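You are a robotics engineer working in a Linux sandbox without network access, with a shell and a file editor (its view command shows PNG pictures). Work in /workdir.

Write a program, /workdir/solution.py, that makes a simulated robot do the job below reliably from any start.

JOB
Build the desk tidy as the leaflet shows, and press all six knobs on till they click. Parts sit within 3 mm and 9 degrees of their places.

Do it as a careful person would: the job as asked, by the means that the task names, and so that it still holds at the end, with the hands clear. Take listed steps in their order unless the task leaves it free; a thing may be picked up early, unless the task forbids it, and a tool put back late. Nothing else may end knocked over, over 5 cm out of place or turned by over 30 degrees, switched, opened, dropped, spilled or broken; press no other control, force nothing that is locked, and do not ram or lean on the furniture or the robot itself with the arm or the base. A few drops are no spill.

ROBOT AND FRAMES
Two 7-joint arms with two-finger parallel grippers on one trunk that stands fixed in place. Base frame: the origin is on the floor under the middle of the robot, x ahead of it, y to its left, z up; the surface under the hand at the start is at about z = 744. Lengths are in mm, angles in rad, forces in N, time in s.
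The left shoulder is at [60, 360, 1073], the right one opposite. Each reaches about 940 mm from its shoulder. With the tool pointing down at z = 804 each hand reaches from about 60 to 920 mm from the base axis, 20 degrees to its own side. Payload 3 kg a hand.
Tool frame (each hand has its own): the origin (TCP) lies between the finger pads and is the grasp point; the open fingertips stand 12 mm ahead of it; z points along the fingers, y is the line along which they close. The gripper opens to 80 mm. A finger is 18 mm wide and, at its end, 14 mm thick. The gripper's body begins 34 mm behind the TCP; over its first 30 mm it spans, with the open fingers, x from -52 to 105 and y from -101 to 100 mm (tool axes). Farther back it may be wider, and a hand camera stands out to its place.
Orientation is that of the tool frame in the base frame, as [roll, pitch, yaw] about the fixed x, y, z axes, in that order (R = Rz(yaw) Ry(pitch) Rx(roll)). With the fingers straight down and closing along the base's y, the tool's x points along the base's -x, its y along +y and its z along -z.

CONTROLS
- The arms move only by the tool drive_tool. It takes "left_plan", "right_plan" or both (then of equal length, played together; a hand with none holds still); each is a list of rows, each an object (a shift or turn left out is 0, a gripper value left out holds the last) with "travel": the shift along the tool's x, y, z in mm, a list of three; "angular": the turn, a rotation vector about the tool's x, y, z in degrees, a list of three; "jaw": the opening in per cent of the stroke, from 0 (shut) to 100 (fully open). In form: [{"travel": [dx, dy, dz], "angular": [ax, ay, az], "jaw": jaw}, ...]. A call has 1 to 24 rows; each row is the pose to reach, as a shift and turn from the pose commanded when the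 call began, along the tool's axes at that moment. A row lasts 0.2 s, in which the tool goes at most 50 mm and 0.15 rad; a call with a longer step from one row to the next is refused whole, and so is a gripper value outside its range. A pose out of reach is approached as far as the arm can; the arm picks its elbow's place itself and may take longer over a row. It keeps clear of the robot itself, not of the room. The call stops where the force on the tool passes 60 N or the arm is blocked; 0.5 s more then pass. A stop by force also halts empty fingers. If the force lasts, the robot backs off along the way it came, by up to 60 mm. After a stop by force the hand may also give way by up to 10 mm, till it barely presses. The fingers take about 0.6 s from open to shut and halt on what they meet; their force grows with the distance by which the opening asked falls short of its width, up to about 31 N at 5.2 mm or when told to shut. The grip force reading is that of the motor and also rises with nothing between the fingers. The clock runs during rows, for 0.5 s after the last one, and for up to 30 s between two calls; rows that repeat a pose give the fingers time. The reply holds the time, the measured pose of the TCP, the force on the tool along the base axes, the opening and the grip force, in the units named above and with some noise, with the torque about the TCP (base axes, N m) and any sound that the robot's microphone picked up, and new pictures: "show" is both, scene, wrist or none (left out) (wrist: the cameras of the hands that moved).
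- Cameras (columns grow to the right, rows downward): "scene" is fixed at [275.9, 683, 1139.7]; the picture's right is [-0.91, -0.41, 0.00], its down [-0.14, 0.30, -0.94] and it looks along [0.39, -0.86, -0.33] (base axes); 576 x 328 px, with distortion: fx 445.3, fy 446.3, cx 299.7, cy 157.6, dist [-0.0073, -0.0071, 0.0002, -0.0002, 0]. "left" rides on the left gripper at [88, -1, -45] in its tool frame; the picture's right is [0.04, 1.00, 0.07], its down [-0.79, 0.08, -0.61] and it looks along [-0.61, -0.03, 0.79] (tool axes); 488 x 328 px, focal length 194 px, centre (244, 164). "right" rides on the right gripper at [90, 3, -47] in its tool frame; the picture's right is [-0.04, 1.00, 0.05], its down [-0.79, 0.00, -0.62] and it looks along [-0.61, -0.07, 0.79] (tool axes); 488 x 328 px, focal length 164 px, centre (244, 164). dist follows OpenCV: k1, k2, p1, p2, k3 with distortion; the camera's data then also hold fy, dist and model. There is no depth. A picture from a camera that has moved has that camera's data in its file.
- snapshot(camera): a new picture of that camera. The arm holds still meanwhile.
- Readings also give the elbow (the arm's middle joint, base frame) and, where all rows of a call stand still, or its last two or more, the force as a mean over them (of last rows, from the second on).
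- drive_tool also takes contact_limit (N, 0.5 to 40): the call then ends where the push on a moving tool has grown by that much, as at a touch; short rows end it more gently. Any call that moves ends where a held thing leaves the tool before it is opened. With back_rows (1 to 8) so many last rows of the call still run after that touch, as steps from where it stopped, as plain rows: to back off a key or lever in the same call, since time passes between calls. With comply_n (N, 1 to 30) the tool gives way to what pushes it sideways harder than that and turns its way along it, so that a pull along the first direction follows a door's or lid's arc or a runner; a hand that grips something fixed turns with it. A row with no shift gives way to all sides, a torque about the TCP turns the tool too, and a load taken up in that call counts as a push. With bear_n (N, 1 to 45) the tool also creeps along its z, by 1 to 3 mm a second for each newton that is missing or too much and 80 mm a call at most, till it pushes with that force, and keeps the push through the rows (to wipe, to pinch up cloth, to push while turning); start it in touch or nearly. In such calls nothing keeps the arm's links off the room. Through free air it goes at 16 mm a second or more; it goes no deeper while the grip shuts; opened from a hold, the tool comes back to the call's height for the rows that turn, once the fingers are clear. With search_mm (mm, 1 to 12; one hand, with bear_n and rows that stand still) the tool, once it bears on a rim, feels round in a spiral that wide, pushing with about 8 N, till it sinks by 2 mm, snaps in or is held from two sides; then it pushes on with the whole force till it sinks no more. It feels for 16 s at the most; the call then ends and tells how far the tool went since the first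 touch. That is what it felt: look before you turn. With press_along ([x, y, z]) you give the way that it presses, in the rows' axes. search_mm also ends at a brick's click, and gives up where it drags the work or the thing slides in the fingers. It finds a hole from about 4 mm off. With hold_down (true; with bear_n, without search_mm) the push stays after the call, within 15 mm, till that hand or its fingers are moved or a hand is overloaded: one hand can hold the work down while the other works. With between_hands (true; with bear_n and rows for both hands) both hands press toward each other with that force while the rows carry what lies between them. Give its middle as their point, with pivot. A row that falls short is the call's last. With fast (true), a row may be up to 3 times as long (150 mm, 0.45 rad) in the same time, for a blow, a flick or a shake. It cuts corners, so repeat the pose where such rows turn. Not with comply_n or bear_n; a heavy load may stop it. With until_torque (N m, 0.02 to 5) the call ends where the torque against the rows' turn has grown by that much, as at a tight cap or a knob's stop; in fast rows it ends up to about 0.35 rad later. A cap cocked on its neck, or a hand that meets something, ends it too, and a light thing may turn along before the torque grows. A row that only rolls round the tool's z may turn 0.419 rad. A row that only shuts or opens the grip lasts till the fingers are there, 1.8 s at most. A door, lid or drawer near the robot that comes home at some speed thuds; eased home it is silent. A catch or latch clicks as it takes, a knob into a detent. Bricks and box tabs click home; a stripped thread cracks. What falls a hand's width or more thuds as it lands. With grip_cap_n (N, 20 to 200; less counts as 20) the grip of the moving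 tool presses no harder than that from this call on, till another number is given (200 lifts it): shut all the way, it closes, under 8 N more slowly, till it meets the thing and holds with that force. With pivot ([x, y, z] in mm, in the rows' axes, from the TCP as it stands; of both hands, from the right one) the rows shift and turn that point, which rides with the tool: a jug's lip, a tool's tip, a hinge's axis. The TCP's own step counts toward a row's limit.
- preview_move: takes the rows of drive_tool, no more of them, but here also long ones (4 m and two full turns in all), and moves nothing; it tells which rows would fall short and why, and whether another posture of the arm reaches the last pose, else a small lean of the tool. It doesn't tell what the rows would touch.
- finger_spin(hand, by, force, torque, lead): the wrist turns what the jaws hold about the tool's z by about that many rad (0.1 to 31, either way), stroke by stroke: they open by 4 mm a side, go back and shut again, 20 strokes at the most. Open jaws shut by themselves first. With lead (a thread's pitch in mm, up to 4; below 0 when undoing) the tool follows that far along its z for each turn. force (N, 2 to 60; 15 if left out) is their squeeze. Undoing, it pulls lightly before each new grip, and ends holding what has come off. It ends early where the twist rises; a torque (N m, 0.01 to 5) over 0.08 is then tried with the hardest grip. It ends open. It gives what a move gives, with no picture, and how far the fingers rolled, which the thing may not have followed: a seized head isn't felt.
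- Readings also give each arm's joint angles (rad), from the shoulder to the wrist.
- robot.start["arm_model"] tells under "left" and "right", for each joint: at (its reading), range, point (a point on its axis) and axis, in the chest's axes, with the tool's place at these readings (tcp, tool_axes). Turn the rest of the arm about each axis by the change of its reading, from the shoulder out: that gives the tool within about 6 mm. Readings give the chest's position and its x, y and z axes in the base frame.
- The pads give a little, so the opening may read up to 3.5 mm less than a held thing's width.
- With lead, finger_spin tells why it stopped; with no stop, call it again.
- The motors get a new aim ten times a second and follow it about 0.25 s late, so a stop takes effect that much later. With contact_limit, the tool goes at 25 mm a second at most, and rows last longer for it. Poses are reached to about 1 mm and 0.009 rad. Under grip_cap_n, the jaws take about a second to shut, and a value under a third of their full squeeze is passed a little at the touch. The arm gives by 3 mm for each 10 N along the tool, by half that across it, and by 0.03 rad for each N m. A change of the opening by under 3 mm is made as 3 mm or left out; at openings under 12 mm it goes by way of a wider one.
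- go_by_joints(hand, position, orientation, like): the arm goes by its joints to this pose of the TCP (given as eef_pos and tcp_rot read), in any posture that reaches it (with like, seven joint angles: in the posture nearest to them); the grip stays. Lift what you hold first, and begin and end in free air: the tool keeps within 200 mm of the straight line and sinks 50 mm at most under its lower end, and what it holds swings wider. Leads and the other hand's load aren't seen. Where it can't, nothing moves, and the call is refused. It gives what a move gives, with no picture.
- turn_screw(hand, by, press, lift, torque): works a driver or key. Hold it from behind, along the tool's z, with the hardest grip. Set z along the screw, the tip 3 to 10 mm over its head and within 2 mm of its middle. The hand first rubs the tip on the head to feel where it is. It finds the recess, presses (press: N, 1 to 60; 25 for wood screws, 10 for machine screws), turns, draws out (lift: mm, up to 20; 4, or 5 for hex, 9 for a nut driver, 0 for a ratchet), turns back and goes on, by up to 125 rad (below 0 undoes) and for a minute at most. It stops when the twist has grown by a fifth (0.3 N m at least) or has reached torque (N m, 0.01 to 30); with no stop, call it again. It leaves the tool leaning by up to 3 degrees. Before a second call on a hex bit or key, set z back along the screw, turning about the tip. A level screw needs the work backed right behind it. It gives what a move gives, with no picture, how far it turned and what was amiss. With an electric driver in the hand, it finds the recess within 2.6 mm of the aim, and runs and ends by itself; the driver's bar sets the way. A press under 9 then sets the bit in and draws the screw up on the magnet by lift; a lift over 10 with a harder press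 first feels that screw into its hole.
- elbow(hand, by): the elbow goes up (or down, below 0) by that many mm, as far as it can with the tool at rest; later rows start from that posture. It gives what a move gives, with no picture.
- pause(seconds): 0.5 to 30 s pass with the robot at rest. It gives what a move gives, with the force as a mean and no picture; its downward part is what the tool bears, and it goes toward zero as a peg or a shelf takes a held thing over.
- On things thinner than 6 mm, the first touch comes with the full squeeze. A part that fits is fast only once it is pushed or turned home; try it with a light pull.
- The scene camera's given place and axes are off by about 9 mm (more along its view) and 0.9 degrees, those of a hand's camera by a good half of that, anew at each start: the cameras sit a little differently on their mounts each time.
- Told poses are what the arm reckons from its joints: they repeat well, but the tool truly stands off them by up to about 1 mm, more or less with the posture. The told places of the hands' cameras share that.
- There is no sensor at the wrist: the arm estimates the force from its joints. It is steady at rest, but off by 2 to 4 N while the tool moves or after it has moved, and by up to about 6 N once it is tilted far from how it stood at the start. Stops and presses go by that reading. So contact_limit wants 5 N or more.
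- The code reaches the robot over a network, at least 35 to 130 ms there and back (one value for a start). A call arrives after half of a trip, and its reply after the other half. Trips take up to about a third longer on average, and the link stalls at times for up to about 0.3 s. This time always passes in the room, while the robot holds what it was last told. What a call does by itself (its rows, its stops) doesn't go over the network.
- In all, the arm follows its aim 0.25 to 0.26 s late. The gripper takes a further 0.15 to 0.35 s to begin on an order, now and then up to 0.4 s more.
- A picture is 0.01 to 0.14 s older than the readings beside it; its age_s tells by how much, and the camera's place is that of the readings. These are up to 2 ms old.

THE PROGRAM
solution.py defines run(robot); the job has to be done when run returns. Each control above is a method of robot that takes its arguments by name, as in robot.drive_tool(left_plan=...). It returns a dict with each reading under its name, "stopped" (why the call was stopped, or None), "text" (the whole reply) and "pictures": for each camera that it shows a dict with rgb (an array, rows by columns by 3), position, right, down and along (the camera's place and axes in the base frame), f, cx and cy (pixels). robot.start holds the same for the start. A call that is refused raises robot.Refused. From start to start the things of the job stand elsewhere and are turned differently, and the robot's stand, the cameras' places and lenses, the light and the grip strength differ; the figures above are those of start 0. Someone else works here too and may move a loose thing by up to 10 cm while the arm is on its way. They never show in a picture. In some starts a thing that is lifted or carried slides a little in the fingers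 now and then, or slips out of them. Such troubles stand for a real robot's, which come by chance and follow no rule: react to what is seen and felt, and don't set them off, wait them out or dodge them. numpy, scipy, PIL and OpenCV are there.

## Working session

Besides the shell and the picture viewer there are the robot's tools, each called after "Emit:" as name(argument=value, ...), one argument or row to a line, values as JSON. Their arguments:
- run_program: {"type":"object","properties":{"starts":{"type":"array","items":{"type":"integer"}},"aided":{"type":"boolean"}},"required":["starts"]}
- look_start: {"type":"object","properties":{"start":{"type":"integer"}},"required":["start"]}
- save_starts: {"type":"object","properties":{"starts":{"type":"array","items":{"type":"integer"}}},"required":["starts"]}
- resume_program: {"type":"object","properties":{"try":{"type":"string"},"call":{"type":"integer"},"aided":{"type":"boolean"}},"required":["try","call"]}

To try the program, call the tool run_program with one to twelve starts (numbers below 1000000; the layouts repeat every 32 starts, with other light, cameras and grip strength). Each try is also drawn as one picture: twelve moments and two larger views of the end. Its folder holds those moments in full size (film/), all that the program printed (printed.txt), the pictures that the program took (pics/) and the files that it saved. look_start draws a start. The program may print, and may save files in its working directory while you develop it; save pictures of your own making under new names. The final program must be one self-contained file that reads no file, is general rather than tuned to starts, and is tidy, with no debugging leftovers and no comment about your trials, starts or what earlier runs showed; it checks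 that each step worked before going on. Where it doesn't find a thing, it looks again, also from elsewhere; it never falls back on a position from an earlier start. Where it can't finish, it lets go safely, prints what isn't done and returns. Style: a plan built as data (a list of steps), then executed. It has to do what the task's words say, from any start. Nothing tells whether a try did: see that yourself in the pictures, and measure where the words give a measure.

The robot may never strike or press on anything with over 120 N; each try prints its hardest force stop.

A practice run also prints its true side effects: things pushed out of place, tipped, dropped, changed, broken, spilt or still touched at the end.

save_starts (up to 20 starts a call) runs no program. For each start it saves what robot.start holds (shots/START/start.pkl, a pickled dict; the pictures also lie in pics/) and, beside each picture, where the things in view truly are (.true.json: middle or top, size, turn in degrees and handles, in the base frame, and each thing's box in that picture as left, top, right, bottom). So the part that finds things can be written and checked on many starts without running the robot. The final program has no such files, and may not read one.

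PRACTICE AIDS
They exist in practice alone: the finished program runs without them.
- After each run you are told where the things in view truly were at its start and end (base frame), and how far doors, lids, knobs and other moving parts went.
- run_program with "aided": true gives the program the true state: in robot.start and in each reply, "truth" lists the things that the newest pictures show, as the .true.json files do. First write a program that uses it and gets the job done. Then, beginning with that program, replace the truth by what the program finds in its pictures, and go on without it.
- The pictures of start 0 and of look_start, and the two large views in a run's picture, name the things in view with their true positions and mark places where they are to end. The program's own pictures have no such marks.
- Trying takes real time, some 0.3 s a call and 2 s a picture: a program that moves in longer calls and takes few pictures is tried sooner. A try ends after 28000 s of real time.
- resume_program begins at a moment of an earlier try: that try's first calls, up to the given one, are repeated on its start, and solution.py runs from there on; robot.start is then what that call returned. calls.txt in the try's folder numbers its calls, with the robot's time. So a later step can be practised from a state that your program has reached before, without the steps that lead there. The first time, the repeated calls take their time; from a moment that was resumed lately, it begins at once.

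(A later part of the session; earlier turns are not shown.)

View /workdir/v/a.png

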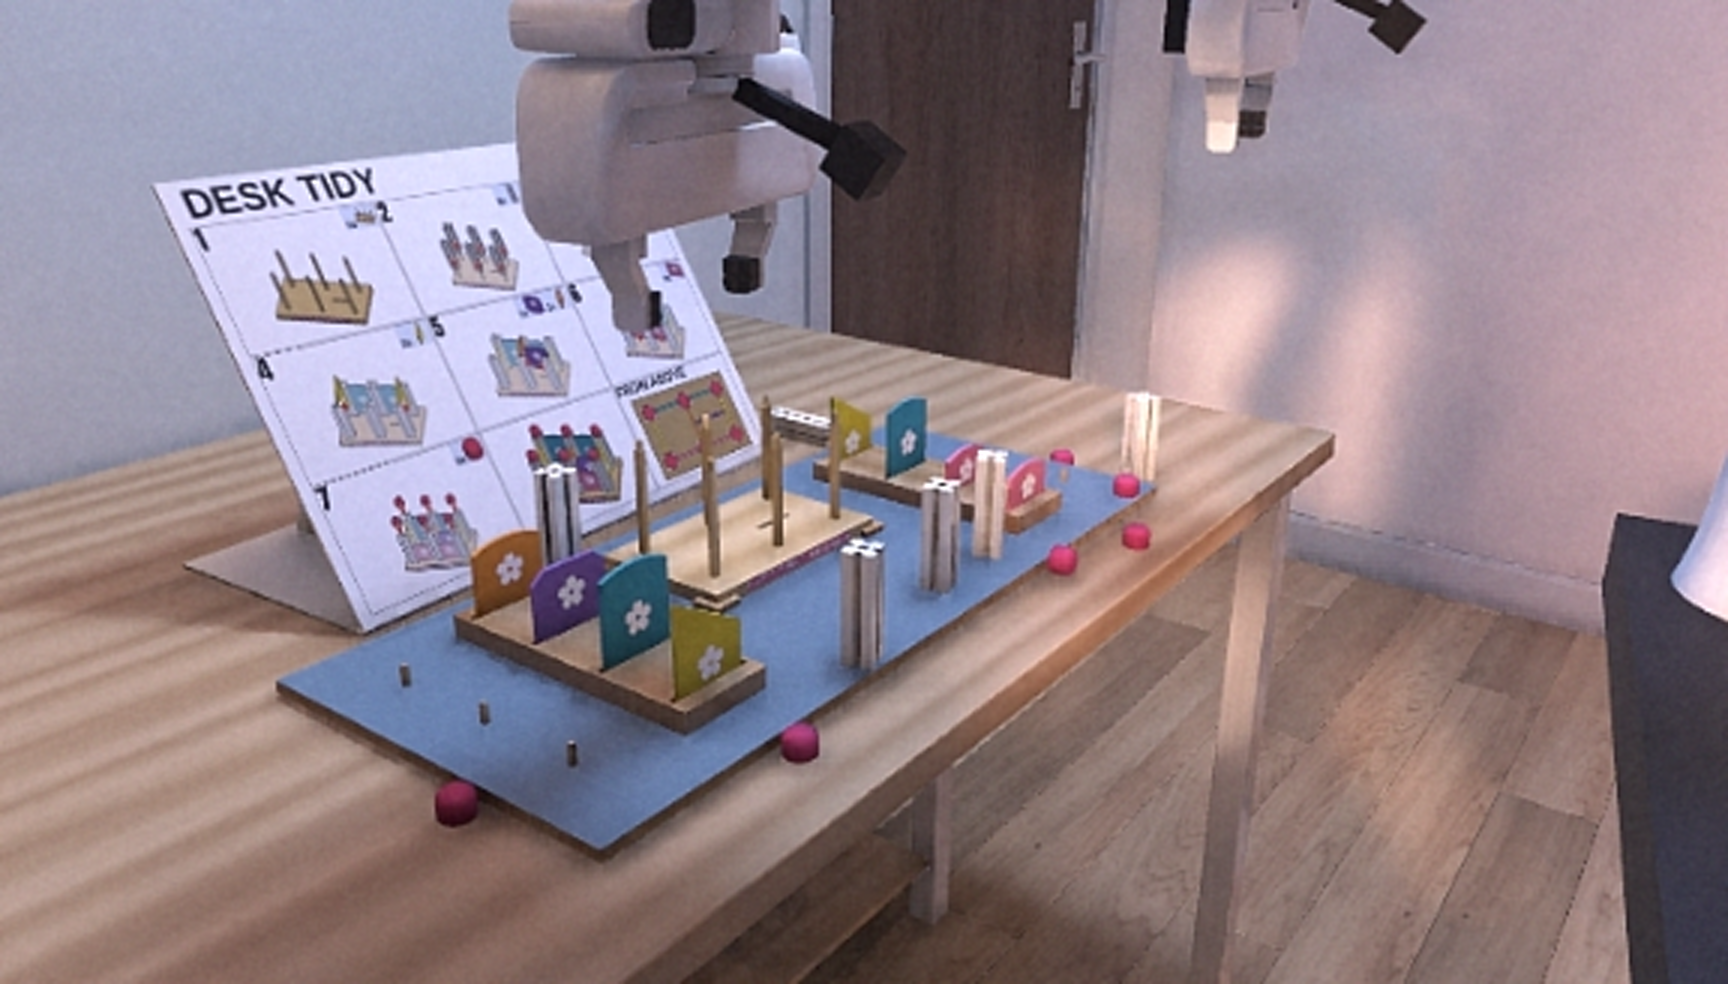

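View /workdir/v/b.png

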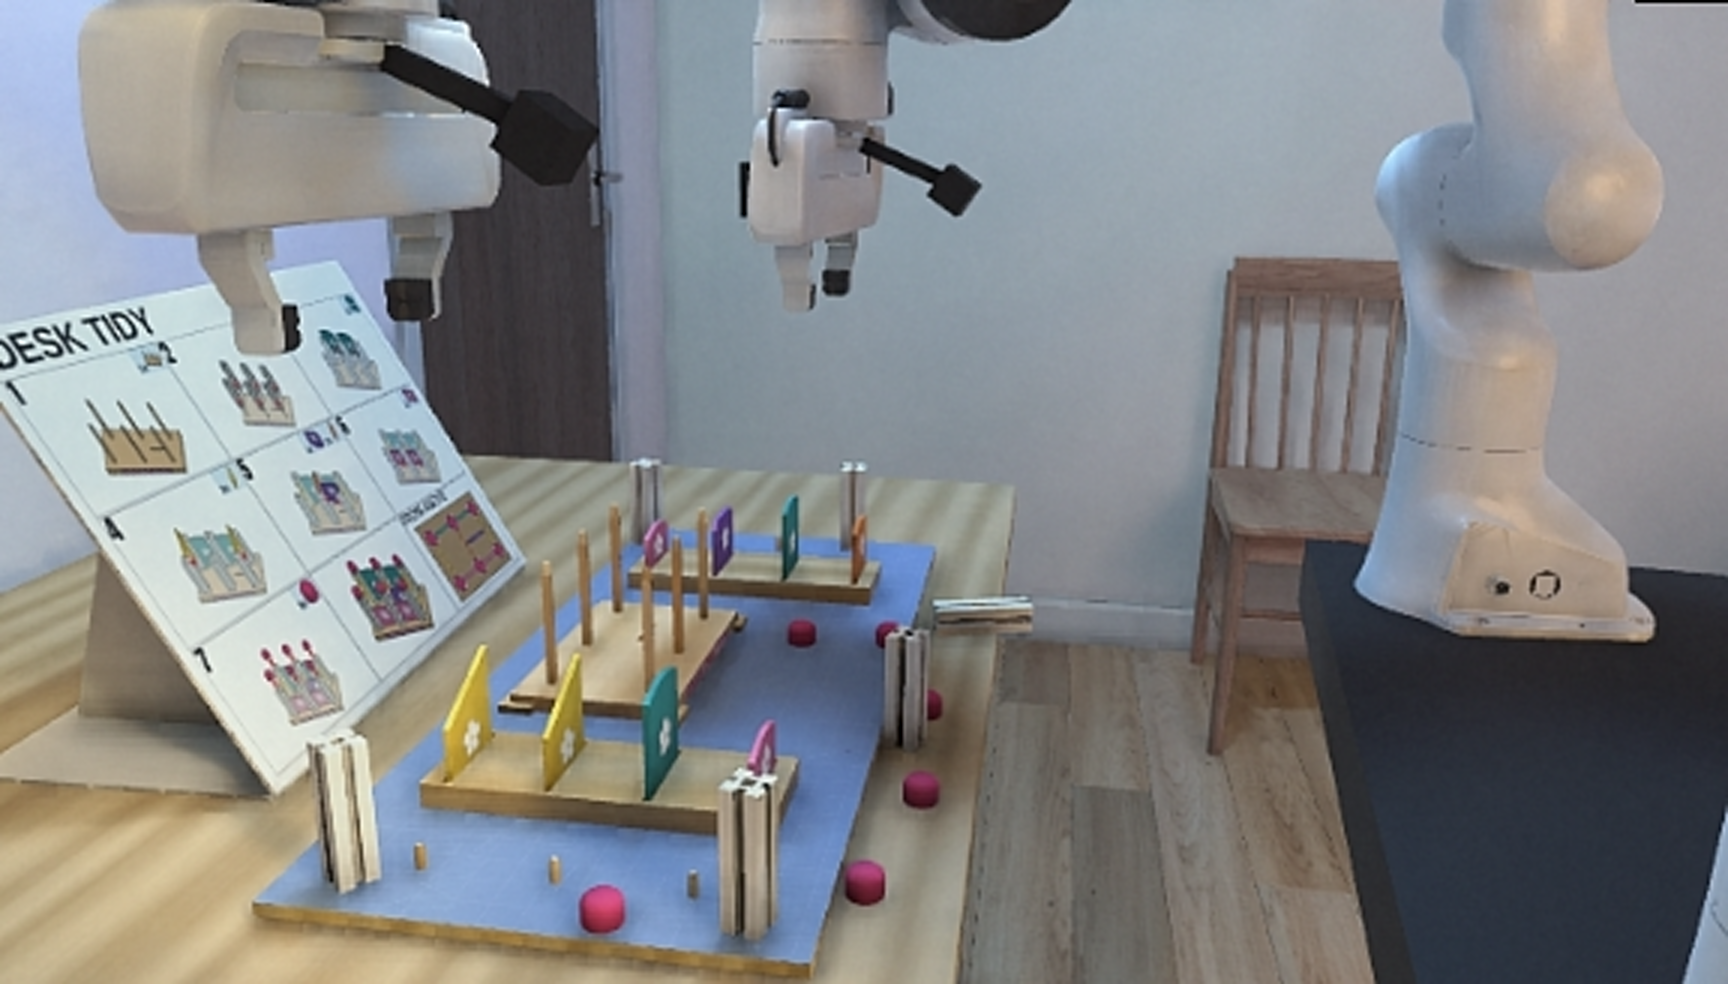

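View /workdir/v/c.png

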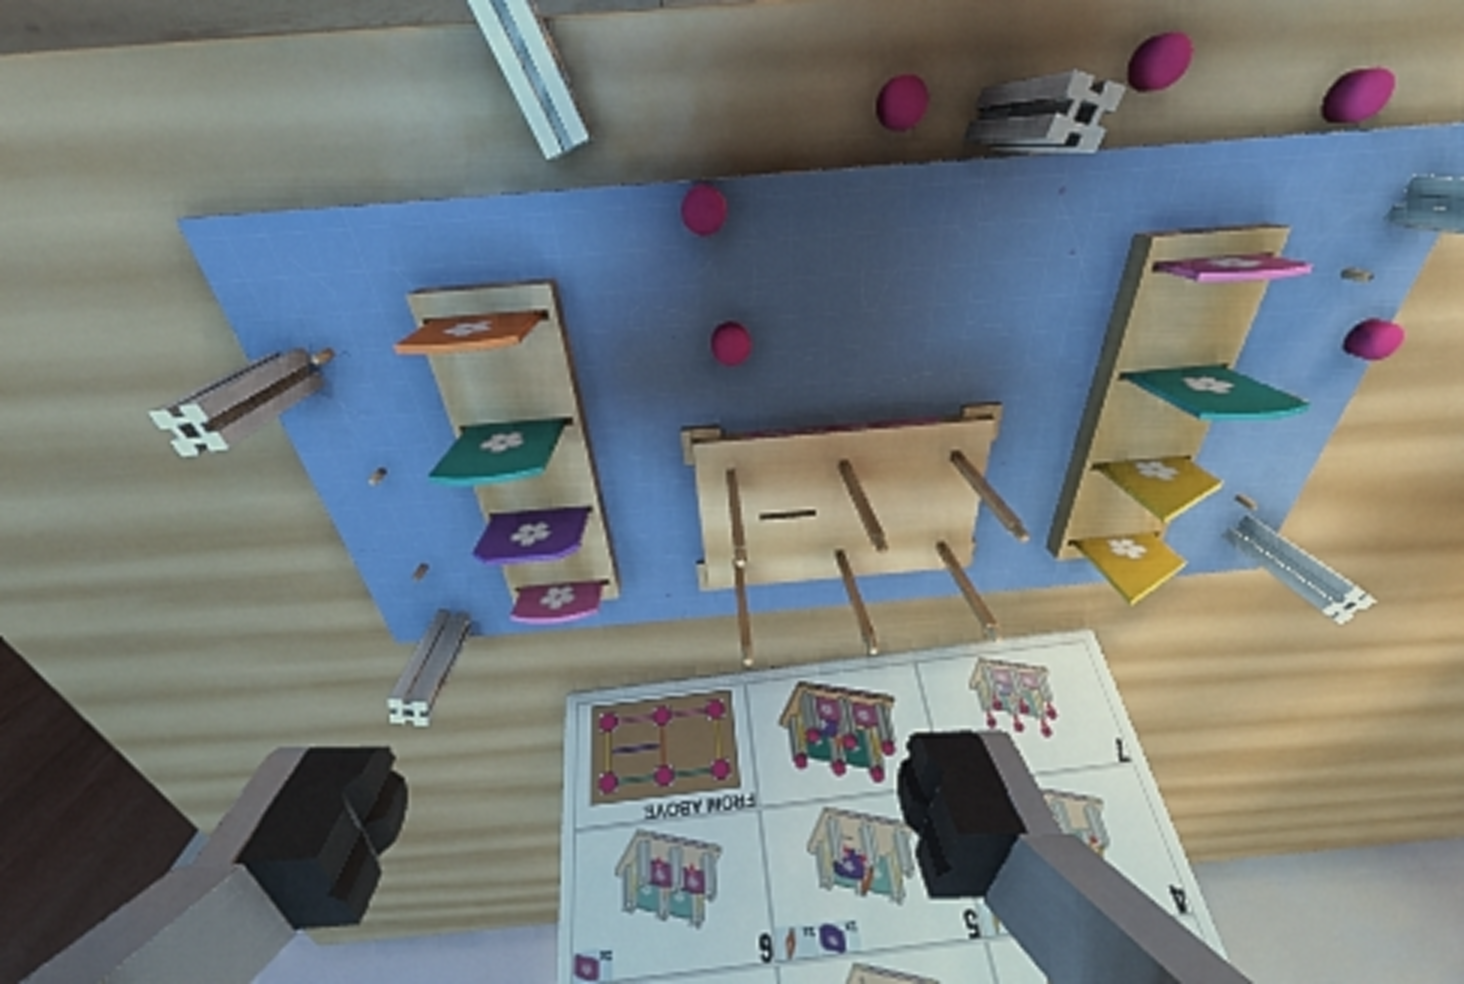

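```bash
cd /workdir; cat > surv.py <<'E'
import json,cv2,numpy as np,pickle
for s in range(32):
    th={}
    for c in ['scene','left','right']:
        d=json.load(open(f'shots/{s}/pics/000_{c}.true.json'))
        for t in d['things']: th[(t['name'],tuple(t['centre']))]=t
        if set(d)-{'things','time_s'}: print(d.keys())
    st=pickle.load(open(f'shots/{s}/start.pkl','rb'))
    print('==',s,st['left_eef_pos'],st['right_eef_pos'],[ (st['pictures'][c]['f'],st['pictures'][c]['rgb'].shape[:2], st['pictures'][c].get('dist') is not None) for c in ['scene','left','right']], st['pictures']['scene']['position'])
    import collections
    g=collections.defaultdict(list)
    for t in th.values(): g[t['name']].append(t)
    for n,l in g.items():
        if 'panel' in n or 'divider' in n: continue
        print('  ',n,l[0]['size'],' '.join(f"({t['centre'][0]:.0f},{t['centre'][1]:.0f},{t['foot_top_z'][0]:.0f},t{t['tilt']})" for t in l))
for k in range(4):
    ims=[cv2.imread(f'shots/{s}/pics/000_scene.png') for s in range(k*8,k*8+8)]
    ims=[cv2.putText(cv2.resize(i,(864,492)),str(k*8+j),(10,30),0,1,(0,255,255),2) for j,i in enumerate(ims)]
    cv2.imwrite(f'v/m{k}.png',np.vstack([np.hstack(ims[i:i+2]) for i in range(0,8,2)]))
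E
python3 surv.py
```

```text
== 0 [636.8, 139.5, 997.8] [455.8, -245.0, 1054.5] [(445.3, (328, 576), True), (193.9, (328, 488), False), (163.8, (328, 488), False)] [ 275.9  683.  1139.7]
   grooved post [21.0, 21.0, 74.0] (594,-81,754,t0) (594,38,754,t0) (835,16,754,t0) (538,-378,744,t0) (586,-150,754,t0) (843,-339,744,t90)
   raspberry knob [21.0, 21.0, 16.0] (531,-161,744,t87) (709,259,744,t0)
== 1 [619.1, 313.8, 1042.0] [538.8, -97.0, 1011.1] [(429.3, (328, 576), True), (158.2, (328, 488), False), (189.8, (328, 488), False)] [ 292.3  764.3 1110.1]
   grooved post [21.0, 21.0, 75.0] (439,46,744,t0) (465,269,754,t0) (667,286,754,t0) (564,-299,754,t0) (424,-162,744,t90) (743,-256,754,t0)
   raspberry knob [21.0, 21.0, 16.0] (435,1,744,t0) (415,113,744,t0)
== 2 [390.5, 387.8, 1048.9] [409.6, -31.0, 1084.8] [(454.3, (328, 576), True), (179.3, (328, 488), False), (194.8, (328, 488), False)] [ 278.  -591.9 1101.9]
   grooved post [21.0, 21.0, 76.0] (698,498,738,t0) (501,371,738,t0) (815,372,738,t0) (573,-170,748,t0) (709,-195,738,t0) (862,186,738,t90)
   raspberry knob [21.0, 21.0, 16.0] (509,203,738,t0) (573,-44,748,t0)
== 3 [668.9, 24.6, 1049.6] [414.3, -386.2, 1028.5] [(445.3, (328, 576), True), (180.0, (328, 488), False), (162.3, (328, 488), False)] [ 443.1  805.1 1188.5]
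   grooved post [21.0, 21.0, 76.0] (493,103,743,t0) (665,269,733,t0) (774,32,733,t0) (560,-361,743,t0) (426,-392,733,t0) (631,-455,733,t90)
   raspberry knob [21.0, 21.0, 16.0] (446,-93,743,t0) (561,238,743,t0)
== 4 [600.6, 265.6, 1047.3] [609.6, -300.5, 1010.2] [(436.5, (328, 576), True), (157.1, (328, 488), False), (196.8, (328, 488), False)] [ 308.1 -818.1 1117.4]
   grooved post [21.0, 21.0, 77.0] (536,301,752,t0) (481,325,752,t0) (718,8,742,t83) (359,-126,742,t0) (503,-335,742,t0) (601,-288,752,t0)
   raspberry knob [21.0, 21.0, 17.0] (406,31,752,t0) (357,-206,741,t34)
== 5 [660.8, -14.0, 1016.4] [421.9, -475.1, 1045.6] [(432.2, (328, 576), True), (171.7, (328, 488), False), (182.2, (328, 488), False)] [ 620.5  651.1 1153.7]
   grooved post [22.0, 22.0, 79.0] (562,-109,754,t0) (706,87,754,t0) (794,101,743,t0) (448,-509,754,t0) (402,-433,743,t0) (713,-511,743,t0)
   raspberry knob [22.0, 22.0, 17.0] (496,-33,743,t0) (545,17,754,t0)
== 6 [656.4, 229.5, 1040.3] [478.7, -270.6, 1003.3] [(414.1, (328, 576), True), (197.9, (328, 488), False), (186.9, (328, 488), False)] [ 223.2  675.1 1202.3]
   grooved post [22.0, 22.0, 79.0] (501,-19,743,t0) (516,26,743,t0) (735,294,743,t0) (563,-67,743,t0) (719,-343,732,t0) (752,-114,743,t0)
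   raspberry knob [22.0, 22.0, 17.0] (483,87,743,t0) (510,-233,743,t0)
== 7 [481.6, 234.3, 987.9] [504.9, -181.4, 1016.6] [(463.4, (328, 576), True), (191.2, (328, 488), False), (171.5, (328, 488), False)] [ 408.2 -874.8 1153.4]
   grooved post [20.0, 20.0, 74.0] (718,251,742,t0) (566,115,742,t0) (892,312,732,t90) (553,-126,732,t0) (587,-324,732,t0) (832,-252,742,t0)
   raspberry knob [20.0, 20.0, 16.0] (577,17,742,t0) (540,297,732,t0)
== 8 [454.7, 262.2, 1006.3] [581.7, -168.3, 1000.5] [(436.5, (328, 576), True), (188.9, (328, 488), False), (180.2, (328, 488), False)] [ 259.7 -752.7 1128. ]
   grooved post [22.0, 22.0, 78.0] (597,352,752,t0) (653,365,752,t0) (754,354,752,t0) (584,-240,752,t0) (768,-299,742,t0) (902,-116,742,t90)
   raspberry knob [22.0, 22.0, 17.0] (530,306,742,t0) (545,-209,742,t0)
== 9 [544.8, 130.2, 1005.1] [546.9, -223.2, 1066.8] [(458.8, (328, 576), True), (162.9, (328, 488), False), (196.6, (328, 488), False)] [ 107.5  782.4 1257.7]
   grooved post [21.0, 21.0, 75.0] (448,82,745,t0) (533,166,754,t0) (625,405,754,t0) (480,9,745,t0) (716,-155,754,t0) (774,205,744,t57)
   raspberry knob [21.0, 21.0, 16.0] (403,256,744,t0) (557,403,754,t0)
== 10 [403.1, 340.7, 1060.2] [435.3, -549.3, 1058.6] [(387.7, (328, 576), True), (164.3, (328, 488), False), (172.2, (328, 488), False)] [ 103.9  870.9 1289.5]
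   grooved post [21.0, 21.0, 77.0] (527,503,745,t90) (595,523,745,t90) (709,451,755,t0) (508,100,745,t0) (691,-147,755,t0) (830,-146,755,t0)
   raspberry knob [21.0, 21.0, 16.0] (495,182,745,t0) (528,-17,745,t0)
== 11 [624.6, 159.9, 1095.1] [514.4, -239.2, 1107.3] [(419.4, (328, 576), True), (180.7, (328, 488), False), (190.8, (328, 488), False)] [ 514.  -897.9 1206.3]
   grooved post [22.0, 22.0, 80.0] (527,154,758,t0) (528,24,758,t0) (746,275,748,t0) (523,-285,758,t0) (721,-434,748,t0) (820,-128,748,t0)
   raspberry knob [22.0, 22.0, 17.0] (576,38,758,t0) (622,-194,758,t0)
== 12 [652.2, 138.8, 1015.0] [565.3, -341.3, 1008.0] [(440.9, (328, 576), True), (161.5, (328, 488), False), (198.0, (328, 488), False)] [ 205.5 -851.4 1065.9]
   grooved post [22.0, 22.0, 79.0] (546,30,741,t0) (587,318,730,t90) (859,-29,730,t90) (529,-40,741,t0) (579,-399,741,t0) (906,-336,730,t90)
   raspberry knob [22.0, 22.0, 17.0] (542,82,741,t0) (607,-187,741,t0)
== 13 [487.8, 273.8, 1088.6] [633.7, -246.4, 1071.1] [(440.9, (328, 576), True), (166.8, (328, 488), False), (167.2, (328, 488), False)] [ -64.6 -970.3 1159.6]
   grooved post [21.0, 21.0, 75.0] (474,290,759,t0) (440,157,749,t0) (797,268,749,t90) (505,-146,759,t0) (510,-201,759,t0) (710,-283,749,t0)
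   raspberry knob [21.0, 21.0, 16.0] (458,357,749,t0) (485,69,759,t0)
== 14 [663.0, 112.8, 1038.2] [435.1, -296.9, 1100.2] [(436.5, (328, 576), True), (189.0, (328, 488), False), (166.4, (328, 488), False)] [ -200.7 -1046.7  1149.9]
   grooved post [21.0, 21.0, 76.0] (596,200,755,t0) (715,173,755,t0) (792,-191,745,t0) (495,-162,755,t0) (523,-437,745,t0) (643,-461,745,t0)
   raspberry knob [21.0, 21.0, 16.0] (586,126,755,t0) (589,-103,755,t0)
== 15 [515.0, 159.1, 989.2] [533.9, -183.4, 1085.0] [(426.5, (328, 576), True), (198.7, (328, 488), False), (183.6, (328, 488), False)] [ 356.8 -823.7 1098.5]
   grooved post [22.0, 22.0, 79.0] (491,82,745,t0) (513,-5,745,t0) (743,245,745,t0) (450,-280,735,t0) (450,-102,735,t0) (700,-318,745,t0)
   raspberry knob [22.0, 22.0, 17.0] (624,325,735,t0) (539,-64,745,t0)
== 16 [526.2, 118.9, 1009.8] [469.6, -365.5, 1015.4] [(458.8, (328, 576), True), (174.4, (328, 488), False), (176.4, (328, 488), False)] [  299.1 -1296.2  1224. ]
   grooved post [20.0, 20.0, 74.0] (571,207,749,t0) (493,75,758,t0) (727,23,758,t0) (506,-484,749,t0) (511,-133,758,t0) (675,-510,749,t0)
   raspberry knob [20.0, 20.0, 16.0] (422,-174,748,t0) (555,-204,758,t0)
== 17 [437.5, 286.2, 1070.7] [549.2, -93.4, 1015.5] [(436.5, (328, 576), True), (187.0, (328, 488), False), (158.1, (328, 488), False)] [ -24.1  568.5 1281. ]
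   grooved post [21.0, 21.0, 77.0] (404,273,738,t0) (504,49,749,t0) (692,355,749,t0) (516,-149,738,t0) (563,-249,749,t0) (838,-134,738,t0)
   raspberry knob [21.0, 21.0, 16.0] (600,331,749,t0) (454,85,739,t0)
== 18 [519.7, 10.9, 1083.1] [353.6, -406.3, 1094.2] [(427.5, (328, 576), True), (171.6, (328, 488), False), (193.4, (328, 488), False)] [ 248.4  592.8 1157.2]
   grooved post [21.0, 21.0, 78.0] (428,-191,748,t0) (364,-79,738,t0) (713,54,738,t0) (367,-455,748,t0) (524,-564,738,t90) (586,-479,748,t0)
   raspberry knob [21.0, 21.0, 17.0] (468,118,748,t0) (537,122,748,t0)
== 19 [544.4, 294.8, 995.9] [609.9, -287.1, 987.8] [(448.8, (328, 576), True), (188.0, (328, 488), False), (185.2, (328, 488), False)] [ 394.6  836.8 1106.2]
   grooved post [22.0, 22.0, 79.0] (603,276,741,t0) (521,352,731,t0) (767,-22,731,t0) (433,-315,741,t0) (454,-285,741,t0) (658,-412,731,t90)
   raspberry knob [22.0, 22.0, 17.0] (435,-79,731,t0) (625,348,731,t0)
== 20 [507.0, 258.3, 1064.6] [507.7, -165.2, 1092.0] [(423.8, (328, 576), True), (177.4, (328, 488), False), (187.7, (328, 488), False)] [ 173.9  710.8 1286.8]
   grooved post [21.0, 21.0, 78.0] (418,175,757,t0) (477,290,757,t0) (601,373,747,t0) (501,-343,747,t0) (494,-249,757,t0) (650,-354,747,t90)
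   raspberry knob [21.0, 21.0, 17.0] (437,63,757,t0) (458,-21,757,t0)
== 21 [500.6, 199.9, 1085.1] [449.0, -253.2, 1064.8] [(434.4, (328, 576), True), (183.8, (328, 488), False), (185.4, (328, 488), False)] [ 401.3 -919.7 1238.1]
   grooved post [21.0, 21.0, 77.0] (749,175,744,t0) (683,205,744,t0) (810,-45,744,t0) (583,-436,734,t0) (569,-399,744,t0) (799,-416,734,t0)
   raspberry knob [21.0, 21.0, 17.0] (569,252,734,t0) (611,-12,744,t0)
== 22 [535.5, 216.1, 1069.6] [530.6, -222.2, 1011.3] [(449.8, (328, 576), True), (172.1, (328, 488), False), (176.7, (328, 488), False)] [ 250.8 -810.8 1146.3]
   grooved post [21.0, 21.0, 77.0] (552,-21,750,t0) (630,303,750,t0) (796,180,740,t0) (655,-374,740,t90) (499,-163,750,t0) (706,-341,740,t0)
   raspberry knob [21.0, 21.0, 16.0] (483,298,740,t0) (680,132,750,t0)
== 23 [669.6, 105.3, 1064.5] [427.5, -319.7, 1041.3] [(393.1, (328, 576), True), (168.2, (328, 488), False), (186.2, (328, 488), False)] [ 221.9 -935.8 1229.1]
   grooved post [21.0, 21.0, 76.0] (449,96,754,t0) (549,166,744,t0) (713,7,744,t0) (385,-144,754,t0) (509,-538,744,t0) (647,-269,744,t0)
   raspberry knob [21.0, 21.0, 16.0] (446,-238,754,t0) (315,-320,744,t0)
== 24 [634.8, 214.2, 1045.8] [443.0, -289.8, 1057.3] [(445.3, (328, 576), True), (192.1, (328, 488), False), (164.6, (328, 488), False)] [ 281.1  704.3 1178.6]
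   grooved post [21.0, 21.0, 76.0] (532,245,752,t0) (607,287,742,t0) (829,126,742,t0) (622,-393,742,t0) (571,-193,752,t0) (808,-170,752,t0)
   raspberry knob [21.0, 21.0, 16.0] (608,13,752,t0) (525,-96,742,t0)
== 25 [641.0, 208.1, 1014.6] [521.6, -263.7, 1000.1] [(436.5, (328, 576), True), (157.9, (328, 488), False), (196.3, (328, 488), False)] [  21.2 -790.8 1146.9]
   grooved post [21.0, 21.0, 76.0] (500,153,747,t0) (668,225,747,t0) (824,15,747,t0) (562,-455,747,t0) (628,-411,757,t0) (788,-210,757,t0)
   raspberry knob [21.0, 21.0, 16.0] (549,-3,757,t0) (541,-315,757,t0)
== 26 [437.6, 421.5, 1075.4] [406.9, -52.0, 1087.5] [(375.4, (328, 576), True), (161.3, (328, 488), False), (170.6, (328, 488), False)] [ 328.9 -716.6 1261.6]
   grooved post [22.0, 22.0, 78.0] (667,357,737,t0) (465,95,737,t0) (813,142,737,t84) (539,-292,748,t0) (481,-53,748,t0) (716,-221,748,t0)
   raspberry knob [22.0, 22.0, 17.0] (582,47,748,t0) (518,225,748,t0)
== 27 [506.3, 172.9, 1069.9] [525.0, -264.1, 1032.4] [(445.3, (328, 576), True), (166.6, (328, 488), False), (173.4, (328, 488), False)] [ 173.   716.2 1088.1]
   grooved post [22.0, 22.0, 78.0] (626,-13,741,t0) (515,105,731,t0) (839,-48,731,t0) (519,-267,731,t0) (561,-329,741,t0) (778,-282,741,t0)
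   raspberry knob [22.0, 22.0, 17.0] (642,282,741,t0) (602,208,741,t0)
== 28 [519.4, 198.0, 1007.6] [509.5, -196.2, 1088.6] [(449.8, (328, 576), True), (160.6, (328, 488), False), (179.6, (328, 488), False)] [ 182.1 -713.8 1248.7]
   grooved post [22.0, 22.0, 78.0] (486,118,742,t0) (467,229,742,t0) (707,289,742,t0) (600,-67,742,t0) (753,-306,732,t0) (766,-157,742,t0)
   raspberry knob [22.0, 22.0, 17.0] (439,186,732,t0) (504,292,742,t0)
== 29 [574.5, 110.8, 1051.3] [504.8, -250.1, 1098.9] [(420.0, (328, 576), True), (157.8, (328, 488), False), (189.2, (328, 488), False)] [ 127.4 -800.9 1155.1]
   grooved post [20.0, 20.0, 74.0] (438,-66,752,t0) (417,291,743,t0) (676,191,752,t0) (372,-357,743,t0) (557,-407,743,t0) (692,-193,743,t90)
   raspberry knob [20.0, 20.0, 16.0] (394,125,741,t39) (377,-255,752,t0)
== 30 [619.3, 263.0, 1055.7] [567.4, -251.6, 998.6] [(449.8, (328, 576), True), (197.8, (328, 488), False), (163.8, (328, 488), False)] [ 131.6  769.8 1198.4]
   grooved post [20.0, 20.0, 74.0] (453,185,745,t90) (588,363,745,t0) (776,230,745,t0) (527,-126,754,t0) (565,-71,754,t0) (766,38,754,t0)
   raspberry knob [20.0, 20.0, 16.0] (679,-76,754,t0) (677,160,754,t0)
== 31 [416.8, 581.7, 1064.2] [465.0, -334.6, 1083.4] [(436.5, (328, 576), True), (168.4, (328, 488), False), (166.1, (328, 488), False)] [-243.9 -960.4 1356.1]
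   grooved post [21.0, 21.0, 74.0] (711,238,733,t0) (629,-37,743,t0) (883,89,743,t0) (597,-436,733,t0) (636,-171,743,t0) (866,-182,733,t75)
   raspberry knob [21.0, 21.0, 16.0] (668,230,733,t0) (593,-45,743,t0)
```

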